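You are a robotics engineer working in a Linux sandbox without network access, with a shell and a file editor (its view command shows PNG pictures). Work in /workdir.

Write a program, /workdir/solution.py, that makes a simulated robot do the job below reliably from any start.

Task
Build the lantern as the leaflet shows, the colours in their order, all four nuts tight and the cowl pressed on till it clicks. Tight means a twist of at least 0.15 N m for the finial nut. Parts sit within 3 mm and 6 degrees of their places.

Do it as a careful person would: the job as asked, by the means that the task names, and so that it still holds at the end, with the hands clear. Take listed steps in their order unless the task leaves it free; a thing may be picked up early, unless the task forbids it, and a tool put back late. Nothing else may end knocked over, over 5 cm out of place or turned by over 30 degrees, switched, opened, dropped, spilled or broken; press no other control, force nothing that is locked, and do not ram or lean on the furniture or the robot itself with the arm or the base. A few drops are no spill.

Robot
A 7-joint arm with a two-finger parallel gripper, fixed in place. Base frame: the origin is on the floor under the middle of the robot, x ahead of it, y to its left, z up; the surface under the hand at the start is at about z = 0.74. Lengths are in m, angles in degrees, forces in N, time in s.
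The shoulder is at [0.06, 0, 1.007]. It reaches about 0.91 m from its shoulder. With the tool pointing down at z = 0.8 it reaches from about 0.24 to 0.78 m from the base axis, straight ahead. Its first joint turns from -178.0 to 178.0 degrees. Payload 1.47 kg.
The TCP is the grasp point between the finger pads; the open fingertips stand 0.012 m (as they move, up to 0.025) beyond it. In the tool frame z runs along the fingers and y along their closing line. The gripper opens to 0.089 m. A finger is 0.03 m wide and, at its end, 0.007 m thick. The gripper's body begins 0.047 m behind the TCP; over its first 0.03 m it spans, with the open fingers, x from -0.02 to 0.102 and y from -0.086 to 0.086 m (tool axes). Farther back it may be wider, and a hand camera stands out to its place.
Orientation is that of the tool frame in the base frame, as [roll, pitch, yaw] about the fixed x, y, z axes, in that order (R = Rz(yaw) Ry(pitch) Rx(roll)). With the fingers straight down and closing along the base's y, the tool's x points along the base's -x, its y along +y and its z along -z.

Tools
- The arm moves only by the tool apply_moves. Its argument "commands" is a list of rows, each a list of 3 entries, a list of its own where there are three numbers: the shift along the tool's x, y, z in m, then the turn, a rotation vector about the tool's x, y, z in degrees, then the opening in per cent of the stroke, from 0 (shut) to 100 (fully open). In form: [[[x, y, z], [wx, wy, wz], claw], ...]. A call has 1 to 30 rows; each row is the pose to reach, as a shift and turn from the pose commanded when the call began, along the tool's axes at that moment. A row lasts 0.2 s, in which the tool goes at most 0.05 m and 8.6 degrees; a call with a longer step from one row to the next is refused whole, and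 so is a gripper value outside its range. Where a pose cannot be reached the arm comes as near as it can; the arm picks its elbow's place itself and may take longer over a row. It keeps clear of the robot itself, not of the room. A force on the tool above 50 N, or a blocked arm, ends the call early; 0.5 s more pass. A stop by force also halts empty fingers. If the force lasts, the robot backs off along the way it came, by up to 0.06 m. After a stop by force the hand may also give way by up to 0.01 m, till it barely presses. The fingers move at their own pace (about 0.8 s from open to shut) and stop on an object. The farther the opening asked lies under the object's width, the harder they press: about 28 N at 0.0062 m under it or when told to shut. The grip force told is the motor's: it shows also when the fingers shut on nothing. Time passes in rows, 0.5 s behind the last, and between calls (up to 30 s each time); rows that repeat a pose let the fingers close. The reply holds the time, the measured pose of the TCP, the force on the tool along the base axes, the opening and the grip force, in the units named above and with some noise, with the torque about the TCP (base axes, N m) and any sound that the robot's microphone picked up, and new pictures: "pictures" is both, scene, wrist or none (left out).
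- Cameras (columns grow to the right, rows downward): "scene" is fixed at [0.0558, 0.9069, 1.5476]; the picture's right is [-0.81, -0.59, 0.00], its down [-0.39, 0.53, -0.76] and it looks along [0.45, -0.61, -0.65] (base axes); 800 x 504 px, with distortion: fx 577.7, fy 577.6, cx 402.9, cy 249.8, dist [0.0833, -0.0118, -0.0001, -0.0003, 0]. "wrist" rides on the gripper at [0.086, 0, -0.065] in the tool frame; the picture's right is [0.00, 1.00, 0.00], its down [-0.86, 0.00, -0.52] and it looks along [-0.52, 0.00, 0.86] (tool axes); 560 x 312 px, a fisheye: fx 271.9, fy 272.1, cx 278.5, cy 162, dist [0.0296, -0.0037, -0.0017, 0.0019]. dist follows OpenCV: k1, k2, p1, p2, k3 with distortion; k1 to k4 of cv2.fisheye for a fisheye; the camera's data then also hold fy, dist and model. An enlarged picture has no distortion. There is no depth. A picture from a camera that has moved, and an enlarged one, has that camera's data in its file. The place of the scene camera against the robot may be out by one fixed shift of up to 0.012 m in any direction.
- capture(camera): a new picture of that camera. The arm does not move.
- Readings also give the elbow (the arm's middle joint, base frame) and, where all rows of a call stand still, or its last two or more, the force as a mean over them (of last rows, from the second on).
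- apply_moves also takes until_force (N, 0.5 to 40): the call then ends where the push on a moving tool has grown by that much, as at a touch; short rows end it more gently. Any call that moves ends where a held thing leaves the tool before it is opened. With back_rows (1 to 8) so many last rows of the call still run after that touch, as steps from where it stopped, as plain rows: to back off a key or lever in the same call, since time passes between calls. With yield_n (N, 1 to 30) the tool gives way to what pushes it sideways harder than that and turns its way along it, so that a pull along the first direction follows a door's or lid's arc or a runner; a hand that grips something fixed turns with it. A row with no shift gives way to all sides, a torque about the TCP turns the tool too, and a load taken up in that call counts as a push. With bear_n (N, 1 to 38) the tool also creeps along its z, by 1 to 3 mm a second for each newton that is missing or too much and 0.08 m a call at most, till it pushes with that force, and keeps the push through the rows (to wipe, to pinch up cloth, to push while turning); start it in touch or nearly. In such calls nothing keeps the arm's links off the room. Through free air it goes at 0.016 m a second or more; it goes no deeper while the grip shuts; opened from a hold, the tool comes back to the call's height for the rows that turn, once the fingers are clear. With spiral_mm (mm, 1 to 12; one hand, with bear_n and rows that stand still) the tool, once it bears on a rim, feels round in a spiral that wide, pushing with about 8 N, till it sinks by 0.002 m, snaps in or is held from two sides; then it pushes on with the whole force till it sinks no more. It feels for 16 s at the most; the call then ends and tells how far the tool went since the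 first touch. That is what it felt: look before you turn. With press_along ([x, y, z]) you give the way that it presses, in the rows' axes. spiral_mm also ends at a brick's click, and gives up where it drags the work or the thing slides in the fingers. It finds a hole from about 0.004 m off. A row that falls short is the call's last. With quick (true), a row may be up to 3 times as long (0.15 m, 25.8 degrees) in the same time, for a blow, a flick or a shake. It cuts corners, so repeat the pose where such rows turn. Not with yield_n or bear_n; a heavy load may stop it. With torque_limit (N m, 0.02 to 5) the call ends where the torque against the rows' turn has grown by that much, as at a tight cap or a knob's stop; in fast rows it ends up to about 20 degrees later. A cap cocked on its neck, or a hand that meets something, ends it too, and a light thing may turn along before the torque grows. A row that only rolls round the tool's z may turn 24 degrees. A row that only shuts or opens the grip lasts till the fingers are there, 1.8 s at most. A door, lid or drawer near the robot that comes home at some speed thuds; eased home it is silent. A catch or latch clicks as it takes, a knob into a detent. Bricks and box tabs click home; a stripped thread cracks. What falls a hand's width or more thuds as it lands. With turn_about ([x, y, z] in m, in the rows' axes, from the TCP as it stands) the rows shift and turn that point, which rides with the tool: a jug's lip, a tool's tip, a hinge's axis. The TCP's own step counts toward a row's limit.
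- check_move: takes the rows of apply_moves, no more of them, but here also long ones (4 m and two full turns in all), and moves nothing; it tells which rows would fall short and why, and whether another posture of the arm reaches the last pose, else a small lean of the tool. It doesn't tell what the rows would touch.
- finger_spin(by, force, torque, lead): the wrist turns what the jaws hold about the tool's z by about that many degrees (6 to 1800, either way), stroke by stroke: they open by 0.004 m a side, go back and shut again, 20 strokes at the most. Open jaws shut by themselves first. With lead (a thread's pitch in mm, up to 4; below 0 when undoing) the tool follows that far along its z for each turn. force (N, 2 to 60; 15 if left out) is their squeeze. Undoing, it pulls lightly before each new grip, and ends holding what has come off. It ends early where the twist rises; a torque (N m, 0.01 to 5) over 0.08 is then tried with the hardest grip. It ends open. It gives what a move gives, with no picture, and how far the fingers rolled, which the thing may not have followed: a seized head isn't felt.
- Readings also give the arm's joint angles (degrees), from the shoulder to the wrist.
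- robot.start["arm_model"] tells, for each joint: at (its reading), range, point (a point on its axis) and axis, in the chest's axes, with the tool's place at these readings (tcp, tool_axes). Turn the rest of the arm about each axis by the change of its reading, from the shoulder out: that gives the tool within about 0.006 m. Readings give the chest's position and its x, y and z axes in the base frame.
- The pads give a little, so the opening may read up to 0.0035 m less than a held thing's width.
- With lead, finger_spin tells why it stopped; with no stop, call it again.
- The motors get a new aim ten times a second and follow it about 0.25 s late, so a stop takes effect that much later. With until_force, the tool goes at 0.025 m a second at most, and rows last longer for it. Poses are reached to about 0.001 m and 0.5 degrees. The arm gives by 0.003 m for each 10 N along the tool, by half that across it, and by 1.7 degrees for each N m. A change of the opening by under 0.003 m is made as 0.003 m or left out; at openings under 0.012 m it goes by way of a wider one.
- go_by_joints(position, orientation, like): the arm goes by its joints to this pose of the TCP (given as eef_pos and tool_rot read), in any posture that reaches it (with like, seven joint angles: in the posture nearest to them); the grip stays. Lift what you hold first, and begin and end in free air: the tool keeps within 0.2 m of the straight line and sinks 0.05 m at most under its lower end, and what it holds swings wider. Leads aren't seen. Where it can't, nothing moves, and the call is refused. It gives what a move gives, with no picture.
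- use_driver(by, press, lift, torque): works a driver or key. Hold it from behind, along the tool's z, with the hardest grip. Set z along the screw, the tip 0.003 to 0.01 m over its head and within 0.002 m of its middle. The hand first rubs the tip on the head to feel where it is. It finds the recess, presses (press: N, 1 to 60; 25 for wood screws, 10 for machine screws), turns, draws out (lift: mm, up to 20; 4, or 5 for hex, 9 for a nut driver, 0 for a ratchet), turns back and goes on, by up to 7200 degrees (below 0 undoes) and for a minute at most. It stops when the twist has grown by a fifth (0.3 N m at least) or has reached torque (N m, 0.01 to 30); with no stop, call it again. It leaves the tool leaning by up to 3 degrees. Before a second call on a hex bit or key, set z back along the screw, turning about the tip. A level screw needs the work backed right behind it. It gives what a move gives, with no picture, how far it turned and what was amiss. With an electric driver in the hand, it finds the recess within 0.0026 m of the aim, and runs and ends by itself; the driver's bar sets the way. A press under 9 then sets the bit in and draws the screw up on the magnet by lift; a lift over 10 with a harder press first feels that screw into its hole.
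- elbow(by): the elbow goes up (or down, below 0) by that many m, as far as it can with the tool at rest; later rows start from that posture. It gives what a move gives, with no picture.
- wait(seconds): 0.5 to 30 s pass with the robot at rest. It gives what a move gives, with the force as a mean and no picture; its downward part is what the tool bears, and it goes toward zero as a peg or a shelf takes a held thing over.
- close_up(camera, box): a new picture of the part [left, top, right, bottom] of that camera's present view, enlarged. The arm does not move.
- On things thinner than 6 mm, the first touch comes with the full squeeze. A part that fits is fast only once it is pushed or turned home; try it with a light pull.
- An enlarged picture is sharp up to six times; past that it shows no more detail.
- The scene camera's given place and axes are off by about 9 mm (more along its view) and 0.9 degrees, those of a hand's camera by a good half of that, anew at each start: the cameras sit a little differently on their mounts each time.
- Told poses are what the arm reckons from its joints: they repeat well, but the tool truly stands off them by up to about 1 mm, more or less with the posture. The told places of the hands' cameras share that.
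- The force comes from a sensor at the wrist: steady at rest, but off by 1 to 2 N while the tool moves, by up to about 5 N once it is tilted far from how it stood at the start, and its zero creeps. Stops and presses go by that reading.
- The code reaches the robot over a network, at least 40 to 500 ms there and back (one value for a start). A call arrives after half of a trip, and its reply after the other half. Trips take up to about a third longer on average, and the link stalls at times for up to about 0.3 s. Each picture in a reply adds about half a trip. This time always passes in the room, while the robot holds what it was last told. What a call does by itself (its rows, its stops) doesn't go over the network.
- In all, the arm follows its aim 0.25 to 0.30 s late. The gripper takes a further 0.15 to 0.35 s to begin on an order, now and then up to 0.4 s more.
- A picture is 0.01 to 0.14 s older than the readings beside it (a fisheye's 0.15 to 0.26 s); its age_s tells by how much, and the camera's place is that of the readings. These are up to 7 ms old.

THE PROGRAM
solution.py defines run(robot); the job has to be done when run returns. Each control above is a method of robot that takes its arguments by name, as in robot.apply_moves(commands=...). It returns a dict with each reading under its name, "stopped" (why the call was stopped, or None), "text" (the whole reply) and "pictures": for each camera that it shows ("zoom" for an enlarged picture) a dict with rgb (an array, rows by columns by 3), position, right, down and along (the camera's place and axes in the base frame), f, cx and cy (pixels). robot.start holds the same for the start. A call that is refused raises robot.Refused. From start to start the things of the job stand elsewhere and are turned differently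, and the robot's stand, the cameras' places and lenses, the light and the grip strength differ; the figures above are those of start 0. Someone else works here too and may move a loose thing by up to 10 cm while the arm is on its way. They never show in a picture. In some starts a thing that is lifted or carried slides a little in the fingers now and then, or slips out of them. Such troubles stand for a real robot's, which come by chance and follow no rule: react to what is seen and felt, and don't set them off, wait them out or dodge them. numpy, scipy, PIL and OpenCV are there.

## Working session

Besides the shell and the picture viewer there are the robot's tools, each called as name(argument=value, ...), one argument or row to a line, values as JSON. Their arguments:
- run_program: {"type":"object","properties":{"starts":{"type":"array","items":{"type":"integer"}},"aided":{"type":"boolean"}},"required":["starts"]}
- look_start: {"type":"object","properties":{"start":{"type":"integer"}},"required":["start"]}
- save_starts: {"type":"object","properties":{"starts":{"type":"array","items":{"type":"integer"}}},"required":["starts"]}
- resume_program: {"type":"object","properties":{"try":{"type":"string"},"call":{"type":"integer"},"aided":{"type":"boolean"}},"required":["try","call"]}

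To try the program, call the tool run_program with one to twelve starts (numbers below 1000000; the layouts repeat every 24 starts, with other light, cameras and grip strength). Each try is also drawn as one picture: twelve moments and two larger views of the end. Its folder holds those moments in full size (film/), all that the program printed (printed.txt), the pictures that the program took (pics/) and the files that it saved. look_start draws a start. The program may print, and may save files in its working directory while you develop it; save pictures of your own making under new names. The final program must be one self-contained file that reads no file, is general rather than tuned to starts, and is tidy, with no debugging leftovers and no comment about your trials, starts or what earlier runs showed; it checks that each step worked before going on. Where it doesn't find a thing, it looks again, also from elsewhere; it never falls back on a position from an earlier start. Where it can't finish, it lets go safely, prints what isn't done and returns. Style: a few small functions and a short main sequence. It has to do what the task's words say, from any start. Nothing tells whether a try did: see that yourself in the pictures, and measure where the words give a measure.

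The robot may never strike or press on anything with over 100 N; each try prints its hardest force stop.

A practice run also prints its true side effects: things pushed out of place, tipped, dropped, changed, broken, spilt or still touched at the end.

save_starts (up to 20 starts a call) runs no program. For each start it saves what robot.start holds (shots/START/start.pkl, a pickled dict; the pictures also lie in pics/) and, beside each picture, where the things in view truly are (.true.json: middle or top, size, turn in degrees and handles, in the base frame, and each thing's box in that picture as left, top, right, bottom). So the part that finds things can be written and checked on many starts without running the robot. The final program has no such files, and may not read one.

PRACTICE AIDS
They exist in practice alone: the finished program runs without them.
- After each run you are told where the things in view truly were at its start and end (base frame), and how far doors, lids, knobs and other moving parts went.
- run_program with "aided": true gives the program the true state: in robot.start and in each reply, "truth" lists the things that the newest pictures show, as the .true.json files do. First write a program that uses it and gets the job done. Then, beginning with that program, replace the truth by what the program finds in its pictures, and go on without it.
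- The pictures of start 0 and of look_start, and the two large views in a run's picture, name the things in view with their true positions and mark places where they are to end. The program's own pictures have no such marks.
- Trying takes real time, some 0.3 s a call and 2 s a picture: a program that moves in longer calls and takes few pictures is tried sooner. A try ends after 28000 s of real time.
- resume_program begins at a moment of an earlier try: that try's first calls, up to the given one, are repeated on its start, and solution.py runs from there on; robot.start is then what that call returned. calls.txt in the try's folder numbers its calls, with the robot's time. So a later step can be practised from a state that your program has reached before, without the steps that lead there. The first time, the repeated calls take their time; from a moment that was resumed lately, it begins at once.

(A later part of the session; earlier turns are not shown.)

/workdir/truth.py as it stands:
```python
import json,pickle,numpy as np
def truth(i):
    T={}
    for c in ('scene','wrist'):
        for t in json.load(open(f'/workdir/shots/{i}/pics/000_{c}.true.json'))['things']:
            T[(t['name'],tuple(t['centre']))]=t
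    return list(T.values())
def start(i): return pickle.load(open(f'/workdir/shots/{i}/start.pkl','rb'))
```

```bash
cd /workdir && cat mk.sh && wc -l src/*.py && cat src/p1_geometry.py src/p0_debug.py src/p2_camera.py src/p3_hand.py
```

```text
#!/bin/sh
cd /workdir; cat src/p1_* src/p0_* $(ls src/p[2-9]_*) $1 > solution.py; python -m py_compile solution.py
   35 src/p0_debug.py
   99 src/p1_geometry.py
  172 src/p2_camera.py
  125 src/p3_hand.py
  116 src/p4_parts.py
  134 src/p5_survey.py
   84 src/p6_plan.py
   67 src/p7_bench.py
  123 src/p8_work.py
  955 total
"""Build the lantern of the leaflet: socket, candle, posts, panes, roof, nuts and cowl."""
from dataclasses import dataclass
from itertools import product

import cv2
import numpy as np
from numpy.linalg import inv, norm
from scipy.spatial.transform import Rotation

MM = 0.001
TABLE = 0.74
SHOULDER = np.array([0.06, 0.0, 1.007])
STROKE = 0.0888


class Setback(Exception):
    """A step did not work out; it may be tried again."""


# ---------------------------------------------------------------- geometry

def pose(shift=(0, 0, 0), turn=(0, 0, 0)):
    """4 x 4 pose (or a stack of them) from a shift and a rotation vector in degrees."""
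    shift = np.asarray(shift, float)
    result = np.zeros(shift.shape[:-1] + (4, 4))
    result[..., :3, :3] = Rotation.from_rotvec(np.array(turn, float), degrees=True).as_matrix()
    result[..., :3, 3] = shift
    result[..., 3, 3] = 1
    return result


def six(frame):
    """The shift and the rotation vector of a pose."""
    return np.r_[frame[:3, 3], Rotation.from_matrix(frame[:3, :3]).as_rotvec(degrees=True)]


def nudge(change):
    return pose(change[..., :3], change[..., 3:])


def apply(frame, points):
    return points @ np.swapaxes(frame[..., :3, :3], -1, -2) + frame[..., None, :3, 3]


def raised(frame, height):
    return pose((0, 0, height)) @ frame


def at_height(frame, height):
    return raised(frame, height - frame[2, 3])


def wrap(angle, period=360):
    return (angle + period / 2) % period - period / 2


def heading(frame):
    """The turn about the vertical, read from the frame's y axis."""
    return np.degrees(np.arctan2(-frame[0, 1], frame[1, 1]))


def tool_pose(point, yaw, tilt=0.0):
    """Fingers down and camera toward yaw; a tilt swings the fingers toward the camera's side."""
    return pose(point, (0, 0, yaw)) @ pose(turn=(180, 0, 0)) @ pose(turn=(0, tilt, 0))


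def to_polar(tool):
    """A tool pose as bearing and distance from the shoulder, height, roll and tilt."""
    x, y, _ = tool[:3, 3] - SHOULDER
    bearing, yaw = np.degrees(np.arctan2(y, x)), heading(tool) + 180
    tilt = np.degrees(np.arctan2(tool[2, 0], -tool[2, 2]))
    return np.array([bearing, np.hypot(x, y), tool[2, 3], wrap(yaw - bearing), tilt])


def from_polar(bearing, distance, height, roll, tilt):
    angle = np.radians(bearing)
    point = (SHOULDER[0] + distance * np.cos(angle), distance * np.sin(angle), height)
    return tool_pose(point, bearing + roll, tilt)


def ring(radius, z, centre=(0, 0), count=32):
    """A level circle of points; lengths in mm, the result in m."""
    angle = np.arange(count) * 2 * np.pi / count
    return MM * np.c_[centre[0] + radius * np.cos(angle), centre[1] + radius * np.sin(angle),
                      np.full(count, z)]


def oblong(half_x, half_y, z, centre=(0, 0)):
    """The corners of a level rectangle; lengths in mm, the result in m."""
    return MM * np.array([(centre[0] + a * half_x, centre[1] + b * half_y, z)
                          for a, b in ((1, 1), (-1, 1), (-1, -1), (1, -1))])


def lattice(xs, ys, zs, step=5):
    """Points that fill a box; lengths in mm, the result in m."""
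    axes = [np.linspace(low, high, int((high - low) / step + 0.99) + 1) for low, high in (xs, ys, zs)]
    return MM * np.stack(np.meshgrid(*axes), -1).reshape(-1, 3)


import pickle, time, traceback
KEPT = []
LEVEL = 1
def log(*a, level=1):
    with open("log%d.txt" % 2, "a") as f: print(*a, file=f)
    if level == 1:
        with open("log1.txt", "a") as f: print(*a, file=f)
def keep(view, hand):
    view.n = len(KEPT)
    KEPT.append(dict(picture=view.picture, frame=view.frame, tool=view.tool, pose=hand.pose, width=hand.width, fix=hand.camera_fix, t=hand.reply["t"], q=hand.reply["joint angles"], free=view.free > 0.5, fits=[]))
def dump():
    pickle.dump(KEPT, open("views.pkl", "wb"))
TN={'socket':'candle socket','candle':'votive candle','post':'corner post','roof':'lantern roof','nut':'finial nut','cowl':'chimney cowl'}
class Spy:
    def __init__(self, robot): self.r=robot; self.start=robot.start; self.Refused=robot.Refused; self.truth=None; self.n=0
    def __getattr__(self, name):
        def f(**k):
            self.n+=1
            r=getattr(self.r,name)(**k)
            if r.get("truth"): self.truth=r["truth"]
            if name not in ("apply_moves","capture","close_up") or "bear_n" in k or r.get("sound"): log("    [%d]"%self.n,name,{a:b for a,b in k.items() if a!="commands"},r["text"][:900].replace("\n"," | "),level=2)
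            return r
        return f
def note(hand, what, view, kind, frame, support):
    KEPT[view.n]["fits"].append((what, kind.name, frame, support))
    tr = getattr(hand.robot, "truth", None); e=""
    if isinstance(tr, dict): tr=tr.get("things")
    tr=[t for t in tr or [] if t["name"]==TN.get(kind.name,kind.name)]
    if tr:
        c=lambda t: apply(frame,np.array([[0,0,t["size"][2]/2 if not t.get("tilt") or t["tilt"]<30 else 0]]))[0]
        t=min(tr,key=lambda t:norm(t["centre"]-c(t)))
        KEPT[view.n]["truth"]=t
        e="err %s tilt %s"%(((c(t)-t["centre"])*1000).round(1),t.get("tilt"))+(" dyaw %.1f"%wrap(heading(frame)-t["yaw"],kind.period) if kind.period else "")
    log("  %s #%d [%s]" % (what, view.n, getattr(hand.robot,"n","")), (frame[:3, 3] * 1000).round(1), "sup %.2f" % support, "t %.0f" % hand.reply["t"], e)
np.set_printoptions(suppress=True, linewidth=200)
# ---------------------------------------------------------------- pictures

def camera_pose(picture):
    frame = np.eye(4)
    frame[:3] = np.array([picture[key] for key in ("right", "down", "along", "position")]).T
    frame[:3, :3] = Rotation.from_matrix(frame[:3, :3]).as_matrix()
    return frame


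def shrunk(picture, focal):
    """The picture at no more than this focal length."""
    size = len(picture["rgb"])
    scale = round(size * min(1, focal / picture["f"])) / size
    rgb = cv2.resize(picture["rgb"], None, fx=scale, fy=scale, interpolation=cv2.INTER_AREA)
    centre = {key: (picture[key] + 0.5) * scale - 0.5 for key in ("cx", "cy")}
    return {**picture, **centre, "rgb": rgb, "f": picture["f"] * scale}


class View:
    """A picture with the pose of its camera and the patches that the fingers cover."""

    def __init__(self, picture, frame):
        self.picture, self.frame = picture, frame
        self.rgb = picture["rgb"]
        self.free = np.ones(self.rgb.shape[:2], np.float32)
        self.smoothed = {}

    def pixels(self, points, frame=None):
        """Where points of the base frame show in the picture."""
        local = apply(inv(self.frame if frame is None else frame), points)
        lens, off_axis = self.picture, norm(local[..., :2], axis=-1, keepdims=True) + 1e-12
        if lens.get("model") == "fisheye":
            angle = np.arctan2(off_axis, local[..., 2:])
            radius = angle * np.polyval([*lens["dist"][::-1], 1], np.minimum(angle, 1.4) ** 2)
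        else:
            radius = off_axis / np.maximum(local[..., 2:], MM)
        focal = (lens["f"], lens.get("fy", lens["f"]))
        return local[..., :2] / off_axis * radius * focal + (lens["cx"], lens["cy"])

    def cover(self, corners):
        outline = cv2.convexHull(np.clip(self.pixels(corners), -9999, 9999).astype(np.int32))
        cv2.fillConvexPoly(self.free, outline, 0.0)

    def tones(self, blur):
        if blur not in self.smoothed:
            self.smoothed[blur] = cv2.GaussianBlur(np.sqrt(self.rgb / np.float32(255)), (0, 0), blur)
        return self.smoothed[blur]

    def sees(self, pixels):
        return sample(self.free, pixels) > 0.99


def sample(image, pixels):
    """The image's values at a table of pixel positions; zero outside it."""
    table = np.asarray(pixels, np.float32)
    values = cv2.remap(image, table.reshape(-1, table.shape[-2], 2), None, cv2.INTER_LINEAR)
    return values.reshape(table.shape[:-1] + image.shape[2:])


def edge_points(view, shape, frame, gap=6):
    """Points on the edges that a shape shows, in its own frame, with the outward normals in the
    picture and the change of colour to expect from outside to inside.

    A shape is a list of (style, change, corners): a "solid" shows the outline of its corners,
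    a "stump" that outline without its foot, and a "loop" the line through them.
    """
    found = []
    for style, change, corners in shape:
        spots = np.float32(view.pixels(apply(frame, corners)))
        order = np.arange(len(corners)) if style == "loop" else cv2.convexHull(spots, returnPoints=False)[:, 0]
        outward = np.sign(cv2.contourArea(spots[order], True)) * np.array([1, -1])
        for i, j in zip(order, np.roll(order, -1)):
            run = spots[j] - spots[i]
            at_foot = max(corners[i, 2], corners[j, 2]) == corners[:, 2].min()
            if norm(run) > 0.1 and not (style == "stump" and at_foot):
                count = int(np.clip(norm(run) / gap, 1, 100))
                found += [(corners[i] + (corners[j] - corners[i]) * (k + 0.5) / count,
                           run[::-1] * outward / norm(run), change) for k in range(count)]
    return [np.array(column) for column in zip(*found)]


def contrast(step, changes):
    """How much of a step in colour goes the expected way; all of it where no way is expected."""
    return np.where(changes.any(axis=-1), np.maximum((step * changes).sum(axis=-1), 0), norm(step, axis=-1))


def nearest_edges(view, spots, normals, changes, reach):
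    """How far along each normal the best edge lies, in pixels, and whether there is one."""
    offsets = np.arange(-reach - 1.5, reach + 1.6, 0.5)
    lines = spots[:, None] + normals[:, None] * offsets[:, None]
    tangents = (normals[:, ::-1] * (1, -1))[:, None]
    profile = sum(sample(view.tones(1.0), lines + tangents * side) for side in (-2, 0, 2)) / 3
    slope, offsets = contrast(profile[:, :-2] - profile[:, 2:], changes[:, None]), offsets[1:-1]
    best = np.argmax((slope * np.exp(-0.5 * (offsets / reach) ** 2))[:, 1:-1], axis=1) + 1
    before, peak, after = (slope[np.arange(len(best)), best + k] for k in (-1, 0, 1))
    fraction = 0.5 * (before - after) / np.minimum(before - 2 * peak + after, -1e-9)
    found = (peak >= np.maximum(before, after)) & (peak > 0.01) & view.sees(lines).all(axis=1)
    return offsets[best] + 0.5 * np.clip(fraction, -1, 1), found


def solve(misses, values, spread, scale):
    """Robust Gauss-Newton steps on misses(values), with a pull of the values toward zero."""
    for _ in range(4):
        miss = misses(values)
        slopes = np.array([misses(values + step) - miss for step in np.diag(spread) * 0.001]).T / 0.001
        weighted = slopes.T * (0.25 / (1 + (miss / scale) ** 2))
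        change = np.linalg.solve(weighted @ slopes + np.eye(len(values)), weighted @ miss + values / spread)
        values = values - change * spread
    return values


def fit_edges(views, shape, frames, values, spread, reaches):
    """Tune values till the shape lies on the pictures' edges; frames(values, view) gives the poses
    of the shape and of the camera. Returns the values and the share of the edges that were met."""
    for reach in reaches:
        matches, visible = [], 0
        for view in views:
            frame, camera = frames(values, view)
            points, normals, changes = edge_points(view, shape, view.frame @ inv(camera) @ frame)
            spots = view.pixels(apply(frame, points), camera)
            offsets, found = nearest_edges(view, spots, normals, changes, reach)
            edges = spots + normals * offsets[:, None]
            matches.append((view, points[found], edges[found], normals[found]))
            visible += view.sees(spots).sum()

        def misses(trial):
            parts = []
            for view, points, edges, normals in matches:
                frame, camera = frames(trial, view)
                parts.append(((view.pixels(apply(frame, points), camera) - edges) * normals).sum(axis=1))
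            return np.concatenate(parts)

        values = solve(misses, values, spread, max(0.7, reach / 4))
    return values, (np.abs(misses(values)) < 1.5).sum() / max(visible, 30)


def best_shift(view, shape, guess, pivot, spans):
    """The change of pose about the pivot, within the spans, that lays the shape on the most edges."""
    points, normals, changes = edge_points(view, shape, guess, gap=12)
    points = apply(inv(pivot) @ guess, points)
    step = np.clip(max(spans[:3]) / 10, 0.4 * MM, 1.5 * MM)
    steps = [step] * 3 + [np.degrees(step / norm(np.cross(axis, points), axis=1).max()) for axis in np.eye(3)]
    counts = [min(int(span / size), 20) for span, size in zip(spans, steps)]
    axes = [np.linspace(-span, span, 2 * count + 1) * (count > 0) for span, count in zip(spans, counts)]
    shifts = np.stack(np.meshgrid(*axes), -1).reshape(-1, 6)
    width = max(1.5, 0.6 * step * view.picture["f"] / norm(guess[:3, 3] - view.frame[:3, 3]))
    tones, scores = view.tones(round(width * 0.6, 1)), []
    for batch in np.array_split(shifts, len(shifts) // 2000 + 1):
        spots = view.pixels(apply(pivot @ nudge(batch), points))
        outer, inner = spots + normals * width, spots - normals * width
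        strength = contrast(sample(tones, inner) - sample(tones, outer), changes)
        scores.append((strength / (strength + 0.08) * view.sees(outer) * view.sees(inner)).mean(axis=1))
    return shifts[np.argmax(np.concatenate(scores))]


def locate(views, shape, guess, spans, spread, pivot=None):
    """The pose of a shape near a guess, and the share of its edges that the pictures bear out.

    spans and spread tell how far to search and how far the guess may be out, as shifts in mm and
    turns in degrees along the axes of the pivot.
    """
    pivot = guess if pivot is None else pivot
    units = np.array([MM] * 3 + [1] * 3)

    def frames(change, view):
        return pivot @ nudge(change) @ inv(pivot) @ guess, view.frame

    change = best_shift(views[-1], shape, guess, pivot, units * spans) if any(spans) else np.zeros(6)
    change, support = fit_edges(views, shape, frames, change, units * spread + 1e-7, (9, 5, 3, 2))
    return frames(change, views[0])[0], support


# ---------------------------------------------------------------- the hand

def finger_reach(opening):
    """How far the fingertips stand beyond the TCP; the fingers swing on 55 mm links."""
    return np.sqrt(0.055 ** 2 - (opening / 2 - 0.0095) ** 2) - 0.030


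def finger_boxes(opening):
    """The fingers and their links, as x, y and z ranges in the tool frame, in mm."""
    gap, tip = opening / 2 / MM, finger_reach(opening) / MM
    right = [((-15, 15), (gap, gap + 7.5), (tip - 22, tip)),
             ((-15, 15), (gap, gap + 14), (tip - 42, tip - 20)),
             ((-18, 18), (gap, gap + 30), (tip - 58, tip - 40)),
             ((-18, 18), (gap, gap + 42), (-80, tip - 56))]
    return right + [(x, (-y[1], -y[0]), z) for x, y, z in right]


BODY_BOXES = [((-22, 22), (-50, 50), (-80, -47)), ((-36, 36), (-52, 52), (-125, -77)),
              ((-45, 45), (-45, 45), (-260, -125)), ((-62, -30), (-21, 21), (-130, -84)),
              ((70, 108), (-16, 16), (-95, -52)), ((35, 80), (-7, 7), (-125, -75))]


class Hand:
    """Moves the tool to poses of the base frame, and takes pictures with its camera."""

    def __init__(self, robot):
        self.robot = robot
        self.note(robot.start)
        self.aim = self.pose.copy()
        self.opening, self.load = STROKE, None
        self.lens = robot.start["pictures"]["wrist"]
        self.mount = inv(self.pose) @ camera_pose(self.lens)
        self.camera_fix = np.eye(4)

    def note(self, reply):
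        self.reply, self.width = reply, reply["width"]
        self.pose = pose(reply["eef_pos"], Rotation.from_euler("xyz", reply["tool_rot"], True).as_rotvec(True))
        return reply

    def call(self, control, **arguments):
        """Use a control that moves the tool by itself."""
        self.note(getattr(self.robot, control)(**arguments))
        self.aim = self.pose.copy()
        return self.reply

    def rows(self, path):
        changes = [six(inv(self.aim) @ frame) for frame in path]
        return [[list(change[:3]), list(change[3:]), 100 * self.opening / STROKE] for change in changes]

    def path(self, start, goal, step):
        """Poses on an arc round the shoulder, turning the way that the last joint allows."""
        first, last = to_polar(start), to_polar(goal)
        joint = self.reply["joint angles"][6]
        if start is self.aim:
            first[3] = wrap(first[3] + joint) - joint
        last[0] = first[0] + wrap(last[0] - first[0])
        bearing, distance, height, roll, tilt = last - first
        length = norm([np.radians(bearing) * max(first[1], last[1]), distance, height])
        count = int(max(length / step, norm([bearing + roll, tilt]) / 7.5)) + 1
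        return [from_polar(*(first + (last - first) * k / count)) for k in range(1, count + 1)]

    def follow(self, path, **options):
        """Run through the poses; tells whether the tool got to the end."""
        while path:
            count = 22 if len(path) > 30 or norm(six(inv(self.aim) @ path[-1])[3:]) > 120 else 30
            stretch, path = [self.aim] + path[:count], path[count:]
            self.note(self.robot.apply_moves(commands=self.rows(stretch[1:]), **options))
            log("    move", np.round(self.pose[:3, 3] / MM, 1), self.reply["wrist_force"], self.width, (self.reply["stopped"] or "")[:90], self.reply.get("sound", ""), level=2)  #dbg
            self.aim = stretch[-1]
            if self.reply["stopped"]:
                self.aim = self.stopping_place(stretch)
                return False
        return True

    def stopping_place(self, stretch):
        """The pose on the stretch that lies nearest to the tool."""
        places = [a @ nudge(six(inv(a) @ b) * share) for a, b in zip(stretch, stretch[1:])
                  for share in np.linspace(0, 1, 21)]
        misses = [norm(six(inv(self.pose) @ place) * [1, 1, 1, MM, MM, MM]) for place in places]
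        return places[np.argmin(misses)] if min(misses) < 3 * MM else self.pose.copy()

    def glide(self, *goals, step=0.035):
        """Go through free air by way of the goals, and come to rest."""
        path, start = [], self.aim
        for goal in goals:
            path += self.path(start, goal, step)
            start = goal
        if not self.follow(path + [start] * 2):
            raise Setback("the arm was stopped: " + self.reply["stopped"])
        miss = six(inv(self.aim) @ self.pose)
        log("    miss", (miss * ([1000] * 3 + [1] * 3)).round(2), level=2)  #dbg
        if norm(miss[:3]) > 0.004 or norm(miss[3:]) > 2:
            self.aim = self.pose.copy()
            raise Setback("the arm fell short")
        self.aim = self.aim @ nudge(0.3 * miss)

    def feel(self, goal, force, step=0.004):
        """Go to the goal unless something resists with this force; tells whether the way was free."""
        return self.follow(self.path(self.aim, goal, step), until_force=force)

    def set_opening(self, opening, pause=0):
        """Open or shut the fingers, after a pause of so many rows."""
        rows = self.rows([self.aim] * pause)
        self.opening = float(np.clip(opening, 0, STROKE))
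        self.note(self.robot.apply_moves(commands=rows + self.rows([self.aim])))

    def look(self, points=None):
        """A picture of the hand's camera, enlarged to the given points if there are any."""
        if points is None:
            picture = self.robot.capture(camera="wrist")["pictures"]["wrist"]
        else:
            spots = View(self.lens, self.pose @ self.mount @ self.camera_fix).pixels(points)
            size = np.array(self.lens["rgb"].shape[1::-1])
            low = np.clip(spots.min(axis=0), 0, size - 40)
            high = np.clip(spots.max(axis=0), low + 40, size)
            picture = self.robot.close_up(camera="wrist", box=[int(v) for v in (*low, *high)])["pictures"]["zoom"]
            picture = shrunk(picture, 600)
        view = View(picture, camera_pose(picture) @ self.camera_fix)
        view.tool = camera_pose(picture) @ inv(self.mount)
        for xs, ys, zs in finger_boxes(self.width):
            view.cover(apply(view.tool, lattice(*(np.add(span, (-1, 1)) for span in (xs, ys, zs)), step=999)))
        keep(view, self)  #dbg
        return view
```

```bash
cd /workdir && cat src/p4_parts.py src/p5_survey.py src/p6_plan.py
```

```text
# ---------------------------------------------------------------- the parts

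@dataclass(eq=False)
class Kind:
    """What is known of a sort of part, in mm. Its frame stands at the middle of its foot, z up."""
    name: str
    looks: list                 # (material, points): what a survey sees at these points
    bulk: np.ndarray            # points that the hand has to keep clear of
    shape: list = None          # its edges, for edge_points
    period: float = 0           # it looks alike after this turn; 0 for a round part
    width: float = 0            # what it measures between the fingers
    band: tuple = None          # the heights between which the fingers touch it
    rest: float = 0             # how high its foot stands above the table where it is laid out
    stand: np.ndarray = None    # its share of the rack that it stands in
    lift: float = 10            # how far it has to go straight up to come free
    travel: float = 0           # how far above its seat it first meets the lantern

    @property
    def slack(self):
        """How far it can slide in the fingers, in m."""
        return (self.band[1] - self.band[0]) * MM


@dataclass
class Load:
    """A part in the fingers."""
    kind: Kind
    held: np.ndarray            # its pose in the tool's frame
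    origin: np.ndarray          # where it was taken from


def disc(radius, z):
    return np.vstack([ring(radius, z, count=12), ring(radius / 2, z, count=6)])


def border(half_x, half_y, z, step=20):
    points = lattice((-half_x, half_x), (-half_y, half_y), (z, z), step)
    return points[(np.abs(points[:, :2]) / MM > (half_x - 0.1, half_y - 0.1)).any(axis=1)]


def lathe(*profile, centre=(0, 0), count=32):
    """Points on a round body, from (radius, height) pairs."""
    return np.vstack([ring(radius, z, centre, count) for radius, z in profile])


def block(half_x, half_y, *heights):
    return np.vstack([oblong(half_x, half_y, z) for z in heights])


def pane(colour, tint):
    return Kind(colour + " pane", period=180, width=4, band=(70, 100), rest=12, lift=65, travel=100,
                looks=[(colour, lattice((-33, 33), (0, 0), (52, 88), 20)),
                       ("not " + colour, lattice((-52, 52), (0, 0), (68, 88), 104)),
                       ("wood", lattice((-44, 44), (-16, 16), (12, 12), 88))],
                bulk=lattice((-41, 41), (-2, 2), (10, 100), 8), stand=lattice((-50, 50), (-25, 25), (13, 13), 8),
                shape=[("stump", np.array(tint), np.vstack([block(41.3, 1.8, 20, 98), oblong(39.7, 1.7, 99.5)])),
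                       ("loop", ANY, oblong(39.7, 1.7, 99.5))])


# Changes of colour across an edge, from outside to inside.
ANY, DARKER = np.zeros(3), np.full(3, -0.58)
WARMER, CREAMIER = np.array([0.6, 0.2, -0.8]), np.array([0.75, 0.3, -0.55])

CORNERS = [(48, 48), (48, -48), (-48, 48), (-48, -48)]
RECESSES = [("loop", DARKER, ring(23.14, 18))] + [("loop", DARKER, oblong(10.38, 10.38, 18, at)) for at in CORNERS]
ROD_TIPS = [("stump", WARMER, lathe((3, 120), (3, 132), (2, 134), centre=at, count=16)) for at in CORNERS]
LEANING = pose(turn=(0, 30, 0))

LEAFLET = Kind("leaflet", period=360, bulk=apply(LEANING, lattice((0, 0), (-210, 210), (0, 297), 10)),
               looks=[("paper", apply(LEANING, lattice((0, 0), (-200, 200), (10, 90), 40))),
                      ("table", lattice((-15, -15), (-200, 200), (0, 0), 40)),
                      ("table", lattice((-10, 10), (-230, 230), (0, 0), 460))])
BASE = Kind("base", period=90, shape=[("solid", DARKER, block(74.8, 74.8, 0, 10))],
            looks=[("black", border(66, 66, 16)), ("black", disc(40, 16)), ("not black", border(85, 85, 16))],
            bulk=np.vstack([lattice((-75, 75), (-75, 75), (18, 18), 8)]
                           + [ring(3, z, at, 6) for at in CORNERS for z in range(22, 135, 8)]))
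SOCKET = Kind("socket", width=44.5, band=(6.5, 20), travel=4, bulk=lathe((22.3, 0), (22.3, 10), (22.3, 20)),
              looks=[("brass", ring(17, 16, count=12)), ("table", ring(33, 4, count=12))],
              shape=[("solid", WARMER, lathe((21.3, 0), (22.3, 1), (22.3, 19.2))), ("loop", ANY, ring(21.9, 19.7)),
                     ("loop", DARKER, ring(19.3, 19.7))])
CANDLE = Kind("candle", width=37, band=(21, 43), travel=17,
              looks=[("wax", disc(12, 40)), ("table", ring(36, 24, count=12))],
              bulk=lathe((18.5, 0), (18.5, 15), (18.5, 30), (18.5, 45), (1, 54)),
              shape=[("solid", CREAMIER, lathe((17.1, 0), (18.5, 1.4), (18.5, 42.3), (16, 45)))])
POST = Kind("post", period=90, width=20, band=(72, 105), rest=25, lift=45, travel=120,
            looks=[("black", lattice((0, 0), (0, 0), (10, 100), 30)), ("not black", ring(24, 100, count=12)),
                   ("wood", ring(22, 0, count=12))],
            bulk=lattice((-10, 10), (-10, 10), (0, 105), 10), stand=lattice((-30, 30), (-30, 30), (0, 0), 8),
            shape=[("solid", DARKER, np.vstack([oblong(9, 9, 0), block(10, 10, 1, 105)])),
                   ("loop", DARKER, oblong(3.4, 3.4, 105))])
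GREEN, RED = pane("green", (-0.8, 0.3, -0.5)), pane("red", (0.3, -0.75, -0.55))
YELLOW, BLUE = pane("yellow", (0.35, 0.25, -0.9)), pane("blue", (-0.7, -0.6, 0.35))
PANES = (GREEN, RED, YELLOW, BLUE)
ROOF = Kind("roof", period=90, width=32, band=(31, 52), travel=16,
            looks=[("copper", border(62, 62, 4)), ("table", border(80, 80, 4))],
            bulk=np.vstack([lattice((-70, 70), (-70, 70), (5, 5), 8), lathe((28, 16), (16, 28), (16, 40), (16, 52))]),
            shape=[("solid", WARMER, block(70, 70, 0, 5)), ("loop", DARKER, ring(12.85, 52))]
            + [("loop", DARKER, ring(3.8, 5, at, 16)) for at in CORNERS])
NUT = Kind("nut", width=24.6, band=(1.5, 11), travel=11, bulk=lathe((12.3, 0), (12.3, 11), (6, 18)),
           looks=[("brass", disc(6, 12)), ("table", ring(20, 4, count=12))],
           shape=[("solid", WARMER, lathe((12.3, 0), (12.3, 10.9), (9.6, 14.6), (7.8, 16.2), (5.5, 17.4), (2.9, 18.1)))])
COWL = Kind("cowl", width=41.6, band=(2, 15), travel=10, bulk=lathe((21, 0), (21, 14), (4, 27)),
            looks=[("copper", ring(14, 16, count=12)), ("table", ring(31, 4, count=12))],
            shape=[("solid", WARMER, lathe((20.4, 0), (20.8, 14.1))), ("loop", ANY, ring(20.8, 14.1)),
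                   ("loop", ANY, ring(3.2, 26.9, count=16))])

# The leaflet's steps: each part with its seat on the base; x points toward the leaflet, y to the left.
STEPS = [(kind, pose(np.multiply(seat, MM), (0, 0, turn))) for kind, seat, turn in (
    [(SOCKET, (0, 0, 14), 0), (CANDLE, (0, 0, 17.5), 0)]
    + [(POST, (*at, 14), 0) for at in CORNERS]
    + [(GREEN, (0, 48, 18), 0), (RED, (48, 0, 18), 90), (YELLOW, (0, -48, 18), 0), (BLUE, (-48, 0, 18), 90)]
    + [(ROOF, (0, 0, 119), 0)]
    + [(NUT, (*at, 124), 0) for at in CORNERS]
    + [(COWL, (0, 0, 160), 0)])]


# ---------------------------------------------------------------- finding things on the table

# Ranges of lightness, strength of colour and hue, all measured against the table's colour.
MATERIALS = {"table": ((-0.6, 0.5), (-1, 0.07), (-999, 999)), "black": ((-9, -0.8), (-1, 0.3), (-999, 999)),
             "paper": ((-0.3, 9), (0.07, 0.35), (10, 75)), "wax": ((0.15, 9), (0.1, 0.45), (40, 85)),
             "copper": ((-9, 9), (0.45, 9), (32, 54)), "brass": ((-9, 9), (0.3, 9), (60, 88)),
             "yellow": ((-9, 9), (0.4, 9), (60, 82)), "green": ((-9, 9), (0.2, 9), (84, 165)),
             "blue": ((-9, 9), (0.2, 9), (-130, -25)), "red": ((-9, 9), (0.4, 9), (-15, 33)),
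             "wood": ((-0.7, 0.7), (0.35, 0.9), (44, 64))}


def log_colours(view):
    return np.log(cv2.GaussianBlur(view.rgb + np.float32(8), (0, 0), 0.7))


def table_colour(views, centre):
    """The commonest colour round a point of the table."""
    points = centre + lattice((-250, 250), (-250, 250), (0, 0), 10)
    colours = np.vstack([sample(log_colours(view), view.pixels(points))[view.sees(view.pixels(points))]
                         for view in views])
    colour = np.median(colours, axis=0)
    for width in (0.1, 0.05):
        change = colours - colour
        colour = np.median(colours[(norm(change - change[:, 1:2], axis=1) < width) & (abs(change[:, 1]) < 0.5)], axis=0)
    return colour


def materials(view, colour):
    """For each material, the pixels that show it."""
    red, green, blue = np.moveaxis(log_colours(view) - colour, -1, 0)
    traits = green, np.hypot(red - green, green - blue), np.degrees(np.arctan2(green - blue, red - green))
    masks = {name: np.all([(low < trait) & (trait < high) for trait, (low, high) in zip(traits, ranges)], axis=0)
             for name, ranges in MATERIALS.items()}
    masks.update({"not " + name: ~mask for name, mask in masks.items()})
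    return {name: mask * view.free for name, mask in masks.items()}


class Survey:
    """Maps of what the table holds, made from several pictures."""
    CELL = 0.004

    def __init__(self, views, centre):
        self.views, self.spots, self.maps = views, {}, {}
        steps = np.arange(-0.7, 0.7, self.CELL)
        self.grid = np.dstack(np.meshgrid(centre[0] + steps, centre[1] + steps, 0.0))
        self.colour = table_colour(views, centre)
        self.masks = [materials(view, self.colour) for view in views]
        top = cv2.morphologyEx(np.uint8(self.share("table", TABLE) > 0.5), cv2.MORPH_OPEN, np.ones((9, 9)))
        outline = max(cv2.findContours(top, cv2.RETR_EXTERNAL, cv2.CHAIN_APPROX_SIMPLE)[0], key=cv2.contourArea)
        self.room = cv2.erode(cv2.fillConvexPoly(np.zeros_like(top), cv2.convexHull(outline), 1), np.ones((7, 7)))

    def share(self, material, height):
        """For each cell, the share of the pictures that show this material at this height."""
        level = round(height / self.CELL)
        if level not in self.spots:
            self.spots[level] = [np.float32(view.pixels(self.grid + (0, 0, level * self.CELL))) for view in self.views]
        if (material, level) not in self.maps:
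            shown = sum(sample(masks[material], spots) for masks, spots in zip(self.masks, self.spots[level]))
            seen = sum(sample(view.free, spots) for view, spots in zip(self.views, self.spots[level]))
            self.maps[material, level] = shown / np.maximum(seen, 1)
        return self.maps[material, level]

    def fit(self, kind, yaw):
        """For each cell, how well the pictures agree with such a part standing there."""
        score = np.float32(self.room)
        for material, points in kind.looks:
            points = apply(pose((0, 0, TABLE + kind.rest * MM), (0, 0, yaw)), points)
            score *= sum(np.roll(self.share(material, z), (-round(y / self.CELL), -round(x / self.CELL)), (0, 1))
                         for x, y, z in points) / len(points)
        return cv2.GaussianBlur(score, (0, 0), 0.6)

    def occupy(self, points):
        """Rule out the room that these points take up."""
        for column, row in np.rint((points[:, :2] - self.grid[0, 0, :2]) / self.CELL).astype(int):
            cv2.circle(self.room, (column, row), 3, 0, -1)

    def find(self, kind, count, doubts=()):
        """The likeliest poses of such parts; the doubted places count for less."""
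        yaws = np.arange(0, max(kind.period, 1), 4) if kind is not POST else [0]
        scores = np.array([self.fit(kind, yaw) for yaw in yaws])
        best, found = scores.max(axis=0), []
        for place in doubts:
            best[norm(self.grid[..., :2] - place[:2], axis=2) < 0.025] *= 0.6
        while len(found) < count and best.max() > 0.12:
            cell = np.unravel_index(np.argmax(best), best.shape)
            log("  find", kind.name, "%.2f" % best[cell], self.grid[cell].round(3), level=2)  #dbg
            found.append(pose(self.grid[cell] + (0, 0, TABLE + kind.rest * MM), (0, 0, yaws[scores.argmax(axis=0)[cell]])))
            self.occupy(apply(found[-1], kind.bulk))
            best *= self.room
        return found


def look_round(hand, centre, shift):
    """Pictures of the whole table, from far and near by turns; shift moves the viewpoints."""
    bearings = to_polar(tool_pose(centre, 0))[0] + np.arange(-60, 46, 15) + 5 * shift
    if to_polar(hand.aim)[0] > bearings.mean():
        bearings = bearings[::-1]
    views = []
    for k, bearing in enumerate(bearings):
        distance, tilt = (0.47, 38) if k % 2 else (0.39, 26)
        hand.glide(from_polar(bearing, distance + 0.03 * shift, 1.1, 0, tilt), step=0.045)
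        views.append(hand.look())
    return views


def viewpoint(point, distance, yaw, tilt):
    """The tool pose from which the camera sees the point at this distance, clear of the fingers."""
    sight = np.array([0.086, 0, -0.065]) + distance * np.array([-0.4, 0, 0.917])
    return tool_pose(point, yaw, tilt) @ pose(-sight)


def calibrate(hand, base, far_views):
    """Find out how the camera truly sits on the hand, from views all round the base.
    Returns the base's pose."""
    centre, bearing, views = raised(base, 0.04)[:3, 3], to_polar(base)[0], []
    for distance, roll, tilt, aside in ((0.34, 0, 25, 0), (0.29, 0, 0, 0.12), (0.28, -45, 0, 0), (0.28, -135, 0, 0),
                                        (0.36, -90, 0, 0), (0.29, 0, 0, -0.12), (0.28, 45, 0, 0), (0.28, 135, 0, 0)):
        hand.glide(viewpoint(centre, distance, bearing + roll, tilt) @ pose((0, aside, 0)))
        views.append(hand.look(apply(base, np.vstack([oblong(85, 85, 10), oblong(55, 55, 134)]))))

    def frames(values, view):
        return base @ nudge(values[:6]), view.frame @ nudge(values[6:])

    spread = np.array([0.02, 0.02, 0.0005, 0.1, 0.1, 5, 0.01, 0.01, 0.01, 0.6, 0.6, 0.6])
    values, _ = fit_edges(far_views, BASE.shape, frames, np.zeros(12), spread, (9, 5))
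    values, _ = fit_edges(views, BASE.shape, frames, values, spread, (30, 15, 8))
    values, support = fit_edges(views, RECESSES + ROD_TIPS, frames, values, spread, (14, 8, 5, 3, 3, 2))
    log("calibrated", (values * np.tile([1000] * 3 + [1] * 3, 2)).round(2), "%.2f" % support, six(base @ nudge(values[:6])).round(4))  #dbg
    if support < 0.4:
        raise Setback("the base did not show clearly")
    hand.camera_fix = hand.camera_fix @ nudge(values[6:])
    return base @ nudge(values[:6])


# ---------------------------------------------------------------- choosing how to hold things

def overreach(tool):
    """By how much the pose lies beyond the arm's comfortable reach; below zero within it."""
    flange = tool[:3, 3] - 0.247 * tool[:3, 2] - SHOULDER
    along = flange @ tool[:3, 2]
    return np.hypot(norm(flange - along * tool[:3, 2]) - 0.076, along) - 0.635


def within_reach(tool):
    """The pose, drawn in toward the shoulder as far as need be."""
    place = to_polar(tool)
    while overreach(from_polar(*place)) > 0 and place[1] > 0.3:
        place[1] -= 2 * MM
    return from_polar(*place)


def climb(tool, height):
    """The way up from a pose to a height: straight, as long as the arm reaches."""
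    levels = np.linspace(tool[2, 3], max(height, tool[2, 3]), 5)[1:]
    return [within_reach(at_height(tool, level)) for level in levels]


def clearance(tool, opening, obstacles):
    """The least distance from the hand to the obstacles' points."""
    points = apply(inv(tool), obstacles)[:, None] / MM
    boxes = np.array(finger_boxes(opening) + BODY_BOXES)
    outside = np.maximum(boxes[..., 0] - points, points - boxes[..., 1])
    return MM * (norm(np.maximum(outside, 0), axis=-1) + np.minimum(outside.max(axis=-1), 0)).min()


def awkwardness(tool, opening, obstacles):
    """A price for the pose: high if it is out of reach or cramped, a little if it is rolled or tilted."""
    _, _, _, roll, tilt = to_polar(tool)
    price = (roll / 100) ** 2 + (abs(tilt) / 10 + 100 * (abs(roll) > 150) + 100 * (overreach(tool) > 0))
    if price < 100:
        near = obstacles[norm(obstacles - tool[:3, 3], axis=1) < 0.3]
        room = clearance(tool, opening, near) if len(near) else 1
        price += (max(0, 0.014 - room) / 0.003) ** 2 + 100 * (room < 0)
    return price


def grasp(kind, frame, yaw, tilt):
    """The tool pose at which the pads lie on the part's band."""
    low, high = np.multiply(kind.band, MM)
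    tip = finger_reach(kind.width * MM)
    tool = tool_pose(frame[:3, 3], yaw, tilt) @ pose((0.3 * tilt * MM, 0, (high - low) / 2 - tip))
    corner = apply(tool, np.array([[-0.015, 0, tip]]))[0]
    return raised(tool, frame[2, 3] + low - corner[2])


def likenesses(frame, period):
    """The poses in which a part of this period looks the same as in the given one."""
    return [frame @ pose(turn=(0, 0, turn)) for turn in np.arange(0, 360, period or 15)]


def best_seating(kind, seat, held, obstacles):
    """The price and the pose of the seat's likeness that the hand can best put the held part in."""
    def price(frame):
        tool = frame @ inv(held)
        too_far = overreach(raised(tool, kind.travel * MM + kind.slack)) > 0
        return 100 if too_far else awkwardness(tool, (kind.width + 10) * MM, obstacles)

    return min(((price(frame), frame) for frame in likenesses(seat, kind.period)), key=lambda option: option[0])


def best_grasp(kind, frame, seat, obstacles):
    """The price, yaw and tilt of the best way to take a part, so that it lifts out and reaches its seat.
    Round parts are fitted upright: a tilt means that they have to be set down nearer first."""
    options = []
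    for tilt in range(0, 51, 5):
        for like in likenesses(frame, 0 if kind is ROOF else kind.period):
            tool = grasp(kind, frame, heading(like), tilt)
            price = 100 * (overreach(raised(tool, kind.lift * MM)) > 0) + 8 * (tilt > 0 and not kind.period)
            if price < 100:
                price += awkwardness(tool, (kind.width + 14) * MM, obstacles)
            if price < 100 and kind.period:
                price += best_seating(kind, seat, inv(tool) @ frame, obstacles)[0]
            options.append((price, heading(like), tilt))
        if min(options)[0] < tilt / 10 + 0.5:
            break
    return min(options)
```

```bash
cd /workdir && cat src/p7_bench.py src/p8_work.py dev/e8.py; cat dev/sh.py dev/lib.py; ls runs/013_start9 runs/013_start9/film
```

```text
# ---------------------------------------------------------------- the workbench

class Bench:
    """What stands where: the base, the parts that are fitted, the loose ones and the fixtures."""

    def __init__(self, hand):
        self.hand = hand
        camera = camera_pose(hand.robot.start["pictures"]["scene"])
        self.centre = camera[:3, 3] + camera[:3, 2] * (TABLE - camera[2, 3]) / camera[2, 2]
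        self.base, self.surveys = None, 0
        self.loose, self.fitted, self.fixtures, self.doubts = [], [], [], []

    def survey(self):
        """Look over the table for all that is still to be fitted."""
        hand = self.hand
        hand.glide(*climb(hand.aim, 1.08), step=0.03)
        views = look_round(hand, self.centre, (0, 1, -1)[self.surveys % 3])
        self.surveys += 1
        if self.base is None:
            self.set_out(views)
        survey = Survey(views, self.centre)
        survey.occupy(np.vstack([apply(self.base, BASE.bulk), *self.fixtures]))
        self.bare = survey.grid[cv2.erode(survey.room, np.ones((25, 25))) > 0][::40]
        wanted = [kind for kind, _ in STEPS[len(self.fitted):]]
        self.loose = []
        for kind in sorted(set(wanted), key=lambda kind: (not kind.rest, -kind.width, kind.name)):
            self.loose += [(kind, frame) for frame in survey.find(kind, wanted.count(kind), self.doubts)]
        if self.surveys == 1:
            self.fixtures += [apply(frame, kind.stand) for kind, frame in self.loose if kind.rest]

    def set_out(self, views):
        """Find the base and the leaflet, and turn the base's frame toward the leaflet."""
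        self.hand.call("elbow", by=0.3)
        survey = Survey(views, self.centre)
        bases, leaflets = survey.find(BASE, 1), survey.find(LEAFLET, 1)
        if not bases:
            raise Setback("the base was not found")
        base = calibrate(self.hand, bases[0], views)
        ahead = heading(leaflets[0]) if leaflets else to_polar(base)[0]
        self.base = min(likenesses(base, 90), key=lambda frame: abs(wrap(heading(frame) - ahead)))
        self.top = self.base[2, 3]
        self.fixtures = [apply(frame, LEAFLET.bulk) for frame in leaflets]
        for view in views:
            view.frame = camera_pose(view.picture) @ self.hand.camera_fix

    def obstacles(self):
        things = [(BASE, self.base)] + self.fitted + self.loose
        return np.vstack([apply(frame, kind.bulk) for kind, frame in things] + self.fixtures)

    def free_spot(self):
        """A bare place in easy reach."""
        obstacles = self.obstacles()[::3, :2]

        def price(spot):
            room = norm(obstacles - spot[:2], axis=1).min()
            return abs(norm((spot - SHOULDER)[:2]) - 0.52) + 0.3 * norm((spot - self.centre)[:2]) - 5 * min(room, 0.11)

        return pose(min(self.bare, key=price) + (0, 0, self.top))

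    def pop(self, kind):
        """Take the nearest loose part of a kind off the list."""
        choices = [k for k, (other, _) in enumerate(self.loose) if other is kind]
        if not choices:
            raise Setback(f"no {kind.name} was found")
        return self.loose.pop(min(choices, key=lambda k: to_polar(self.loose[k][1])[1]))[1]


# ---------------------------------------------------------------- taking and fitting parts

def travel(hand, goal, hang=0.03):
    """Go up, across and down to the goal; hang is how far the load reaches below the TCP."""
    height = TABLE + 0.18 + hang
    hand.glide(*climb(hand.aim, height), *climb(goal, height)[::-1], goal)


def look_at(hand, kind, frame, margin):
    corners = apply(frame, np.vstack([corners for _, _, corners in kind.shape]))
    return hand.look((corners[:, None] + block(margin, margin, -margin, margin / 2)).reshape(-1, 3))


def inspect(hand, kind, frame):
    """Look at a laid-out part from above; returns its pose and the picture."""
    bearing, distance = to_polar(frame)[:2]
    yaw, tilt = bearing, np.clip((distance - 0.35) * 150, 0, 30)
    if kind in PANES:
        yaw, tilt = bearing + wrap(heading(frame) + 90 - bearing, 180), 45 * (distance > 0.6)
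    top = raised(frame, kind.band[0] * MM)[:3, 3]
    travel(hand, within_reach(viewpoint(top, max(0.22, 1.05 - top[2]), yaw, tilt)))
    view, turn = look_at(hand, kind, frame, 20), 45 if kind is POST else 10 * (kind.period > 0)
    frame, support = locate([view], kind.shape, frame, (12, 12, 0, 0, 0, turn), (9, 9, 1, 0, 0, turn))
    note(hand, "inspect", view, kind, frame, support)  #dbg
    if support < 0.25:
        raise Setback(f"the {kind.name} is not where it was seen")
    return frame, view


def take(hand, bench, kind, seat):
    """Grip a loose part and lift it free."""
    frame, first_view = inspect(hand, kind, bench.pop(kind))
    price, yaw, tilt = best_grasp(kind, frame, seat, bench.obstacles())
    log("  grasp price %.1f roll %.0f tilt %.0f" % (price, wrap(yaw - to_polar(frame)[0]), tilt))  #dbg
    yaw -= heading(frame)
    hand.opening = (kind.width + 14) * MM
    travel(hand, grasp(kind, frame, heading(frame) + yaw, tilt) @ pose((0, 0, -0.025 - kind.slack)))
    view, turn = look_at(hand, kind, frame, 10), 2 * (kind.period > 0)
    seen, support = locate([view], kind.shape, frame, (0,) * 6, (2, 2, 0.7, 0, 0, turn))
    note(hand, "near", view, kind, seen, support)  #dbg
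    if support < 0.25:
        raise Setback(f"the {kind.name} has been moved")
    frame, _ = locate([first_view, view], kind.shape, frame, (0,) * 6, (2, 2, 0.7, 0, 0, turn))
    frame = at_height(frame, bench.top + kind.rest * MM)
    if not hand.feel(grasp(kind, frame, heading(frame) + yaw, tilt), 5):
        raise Setback(f"the fingers met something at the {kind.name}")
    hand.set_opening(0, pause=2)
    log("  closed", hand.width, hand.reply["finger_force"], hand.reply["wrist_force"], level=2)  #dbg
    if abs(hand.width / MM - kind.width + 0.5) > 2:
        raise Setback(f"the {kind.name} was not gripped")
    held = inv(hand.pose) @ frame
    held[1, 3] = 0
    if kind.rest:
        held = held @ pose(turn=(0, 0, -wrap(heading(frame) - heading(hand.pose), 90)))
    hand.load = Load(kind, held, frame)
    hand.glide(*climb(hand.aim, hand.aim[2, 3] + kind.lift * MM), step=0.012)


def check_hold(hand):
    """See how far the part has slid down in the fingers, and allow for it."""
    load = hand.load
    kind, guess = load.kind, hand.pose @ load.held
    if hand.width < kind.width * MM / 2:
        raise Setback(f"the {kind.name} has slipped out")
    if kind in PANES:
        return
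    view, pivot = look_at(hand, kind, guess, 15), pose(hand.pose[:3, 3], (0, 0, heading(hand.pose)))
    frame, support = locate([view], kind.shape, raised(guess, -kind.slack / 2), (0, 0, kind.slack / MM / 2 + 3, 0, 0, 0),
                            (0.7, 0.3, 5, 0.3, 0.7, kind is ROOF), pivot)
    note(hand, "hold", view, kind, frame, support)  #dbg
    log("    held change", (six(inv(guess) @ frame) * ([1000] * 3 + [1] * 3)).round(1), hand.width)  #dbg
    if support > 0.3:
        load.held = inv(hand.pose) @ raised(guess, frame[2, 3] - guess[2, 3])


def bring_over(hand, frame, entry):
    """Carry the load to just above where it will first touch."""
    load = hand.load
    travel(hand, raised(frame, entry + load.kind.slack + 0.003) @ inv(load.held), load.kind.band[1] * MM)
    check_hold(hand)


def lower(hand, frame, force):
    """Lower the load till it bears; returns how far it stays above the frame."""
    short = (hand.pose @ hand.load.held)[2, 3] - frame[2, 3]
    hand.feel(raised(hand.aim, -short - 0.006), force)
    log("  down", force, (six(inv(frame) @ hand.pose @ hand.load.held) * ([1000] * 3 + [1] * 3)).round(1), hand.reply["wrist_force"], hand.reply["torque"], hand.reply.get("sound") or "")  #dbg
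    if hand.width < hand.load.kind.width * MM / 2:
        raise Setback(f"the {hand.load.kind.name} has slipped out")
    return (hand.pose @ hand.load.held)[2, 3] - frame[2, 3]


def let_go(hand):
    kind, hand.load = hand.load.kind, None
    hand.set_opening((kind.width + 12) * MM)
    hand.glide(hand.aim @ pose((0, 0, -0.015 - kind.slack)), step=0.015)


def set_down(hand, bench, frame):
    kind = hand.load.kind
    bring_over(hand, frame, kind.lift * MM)
    lower(hand, frame, 4)
    let_go(hand)
    bench.loose.append((kind, frame))


def insert(hand, bench, seat):
    """Lower the load into its seat, trying a little to each side where it catches."""
    kind = hand.load.kind
    price, seat = best_seating(kind, seat, hand.load.held, bench.obstacles())
    log("  seat price %.1f" % price, to_polar(seat @ inv(hand.load.held)).round(2))  #dbg
    bring_over(hand, seat, kind.travel * MM)
    allowed = kind.slack if kind in PANES else 0.002
    for offset in np.vstack([np.zeros(3), ring(0.9, 0, count=4), ring(1.8, 0, count=6)]):
        hand.glide(at_height(pose(offset) @ seat @ inv(hand.load.held), hand.aim[2, 3]))
        over = hand.aim
        if lower(hand, seat, 6) < allowed or kind in (NUT, COWL) or lower(hand, seat, 12) < allowed:
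            return seat
        hand.glide(over, step=0.012)
        check_hold(hand)
    raise Setback(f"the {kind.name} does not go into its seat")


def run(robot):
    try:
        robot = Spy(robot)
        hand = Hand(robot)
        bench = Bench(hand)
        bench.survey()
        for kind, seat in STEPS[:12]:
            log(kind.name.upper())
            seat = bench.base @ seat
            for attempt in range(3):
                try:
                    if attempt: bench.survey()
                    take(hand, bench, kind, seat)
                    if not kind.period and to_polar(hand.pose)[4] > 2:
                        set_down(hand, bench, best_seating(kind, bench.free_spot(), hand.load.held, bench.obstacles())[1])
                        take(hand, bench, kind, seat)
                    seat = insert(hand, bench, seat)
                    break
                except Setback as e:
                    log("SETBACK", e, hand.width, hand.reply.get("sound"))
                    if hand.load: raise
                    hand.set_opening(hand.width+0.01)
            if kind is NUT:
                pickle.dump((hand.camera_fix, hand.mount, hand.lens, bench.base, [(k.name,f) for k,f in bench.loose], hand.load.held, seat), open("state.pkl","wb"))
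                log("call", robot.n)
                for k in range(4):
                    r = hand.call("finger_spin", by=1080, force=15, torque=0.2, lead=1.0)
                    log(r["text"][:700])
                    view = look_at(hand, kind, seat, 15)
                    note(hand, "spun", view, kind, *locate([view], kind.shape, seat, (0,0,12,0,0,0),(.3,.3,5,0,0,0)))
                    if r["stopped"]: break
            let_go(hand)
            bench.fitted.append((kind, seat))
    except Exception:
        log(traceback.format_exc())
    dump()
from lib import *
G=load('123456'); globals().update(G)
K={k.name:k for k,_ in STEPS}
V=views(G,sys.argv[1]); ims=[]; size=int(sys.argv[3]) if len(sys.argv)>3 else 320
for i in map(int,sys.argv[2].split(',')):
    v=V[i]
    if v.rec['fits']:
        w,n,f,s=v.rec['fits'][-1]; im=overlay(G,v,K[n].shape,f,size,crop=int(sys.argv[4]) if len(sys.argv)>4 else 30)
    else: im=cv2.resize(v.rgb,None,fx=size/max(v.rgb.shape),fy=size/max(v.rgb.shape),interpolation=cv2.INTER_AREA)
    im=np.ascontiguousarray(im); cv2.putText(im,str(i),(3,14),0,.5,(255,255,0),1); ims.append(im)
mont(ims,min(len(ims),1400//size),'/workdir/v/m1.png')
import glob,pickle,sys,numpy as np,cv2
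sys.path.insert(0,'/workdir')
from mont import mont
from truth import truth,start
def load(parts='1234'):
    G={'__name__':'sol'}
    fs=sorted(glob.glob('/workdir/src/p[%s]_*.py'%parts))
    for f in fs[:1]+['/workdir/src/p0_debug.py']+fs[1:]:
        exec(compile(open(f).read(),f,'exec'),G)
    G['log']=lambda *a,**k: None
    return G
def views(G,run,fix=None):
    out=[]
    for v in pickle.load(open(f'/workdir/runs/{run}/views.pkl','rb')):
        if v['picture'].get('model')!='fisheye' and v['picture']['f']>610:
            v['picture']=G['shrunk'](v['picture'],600); v['free']=cv2.resize(v['free'].astype(np.float32),v['picture']['rgb'].shape[1::-1],interpolation=cv2.INTER_AREA)
        w=G['View'](v['picture'],v['frame'] if fix is None else G['camera_pose'](v['picture'])@fix); w.free=v['free'].astype(np.float32); w.tool=v['tool']; w.rec=v
        out.append(w)
    return out
def overlay(G,view,shape,frame,scale=1.0,gamma=0.6,crop=None):
    im=(255*(view.rgb/255.)**gamma).astype(np.uint8)
    P,N,C=G['edge_points'](view,shape,frame); S=view.pixels(G['apply'](frame,P)); off,found=G['nearest_edges'](view,S,N,C,2)
    seen=view.sees(S); o=np.zeros(2)
    if crop:
        lo=np.maximum(S.min(0)-crop,0).astype(int); hi=(S.max(0)+crop).astype(int); im=im[lo[1]:hi[1],lo[0]:hi[0]]; o=lo
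        scale=scale/max(im.shape[:2]) if scale>10 else scale
    im=cv2.resize(im,None,fx=scale,fy=scale,interpolation=cv2.INTER_AREA if scale<1 else cv2.INTER_CUBIC)
    for s,f,d,v in zip(S,found,off,seen):
        if not np.isfinite(s).all() or abs(s).max()>5000: continue
        c=(0,255,0) if f and abs(d)<1.5 else (255,0,0) if v else (0,0,255)
        cv2.circle(im,tuple(np.round(((s-o+.5)*scale-.5)*16).astype(int)),14,c,-1,cv2.LINE_AA,4)
    return im
runs/013_start9:
calls.txt
film
film.png
log1.txt
log2.txt
pics
printed.txt
solution.py
views.pkl

runs/013_start9/film:
00_0s.png
01_13s.png
02_19s.png
03_33s.png
04_46s.png
05_63s.png
06_68s.png
07_81s.png
08_95s.png
09_108s.png
10_119s.png
11_126s.png
```

View /workdir/runs/013_start9/film/11_126s.png

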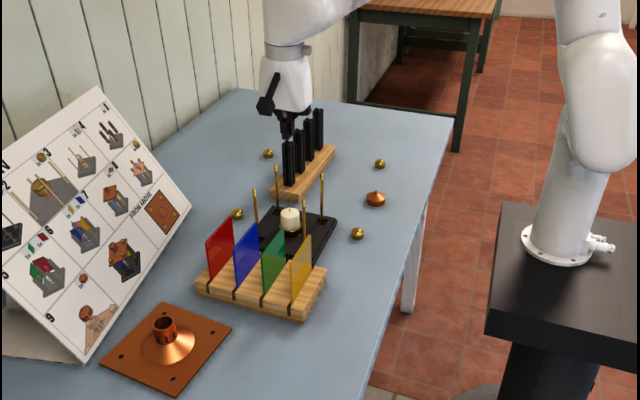

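```bash
cd /workdir && python - <<'E'
s=open('dev/e8.py').read()
s=s.replace("if hand.load: raise\n","if hand.load and hand.width>0.002: raise\n                    hand.load=None\n")
open('dev/e8.py','w').write(s)
E
./mk.sh dev/e8.py
```

```text
(no output)
```

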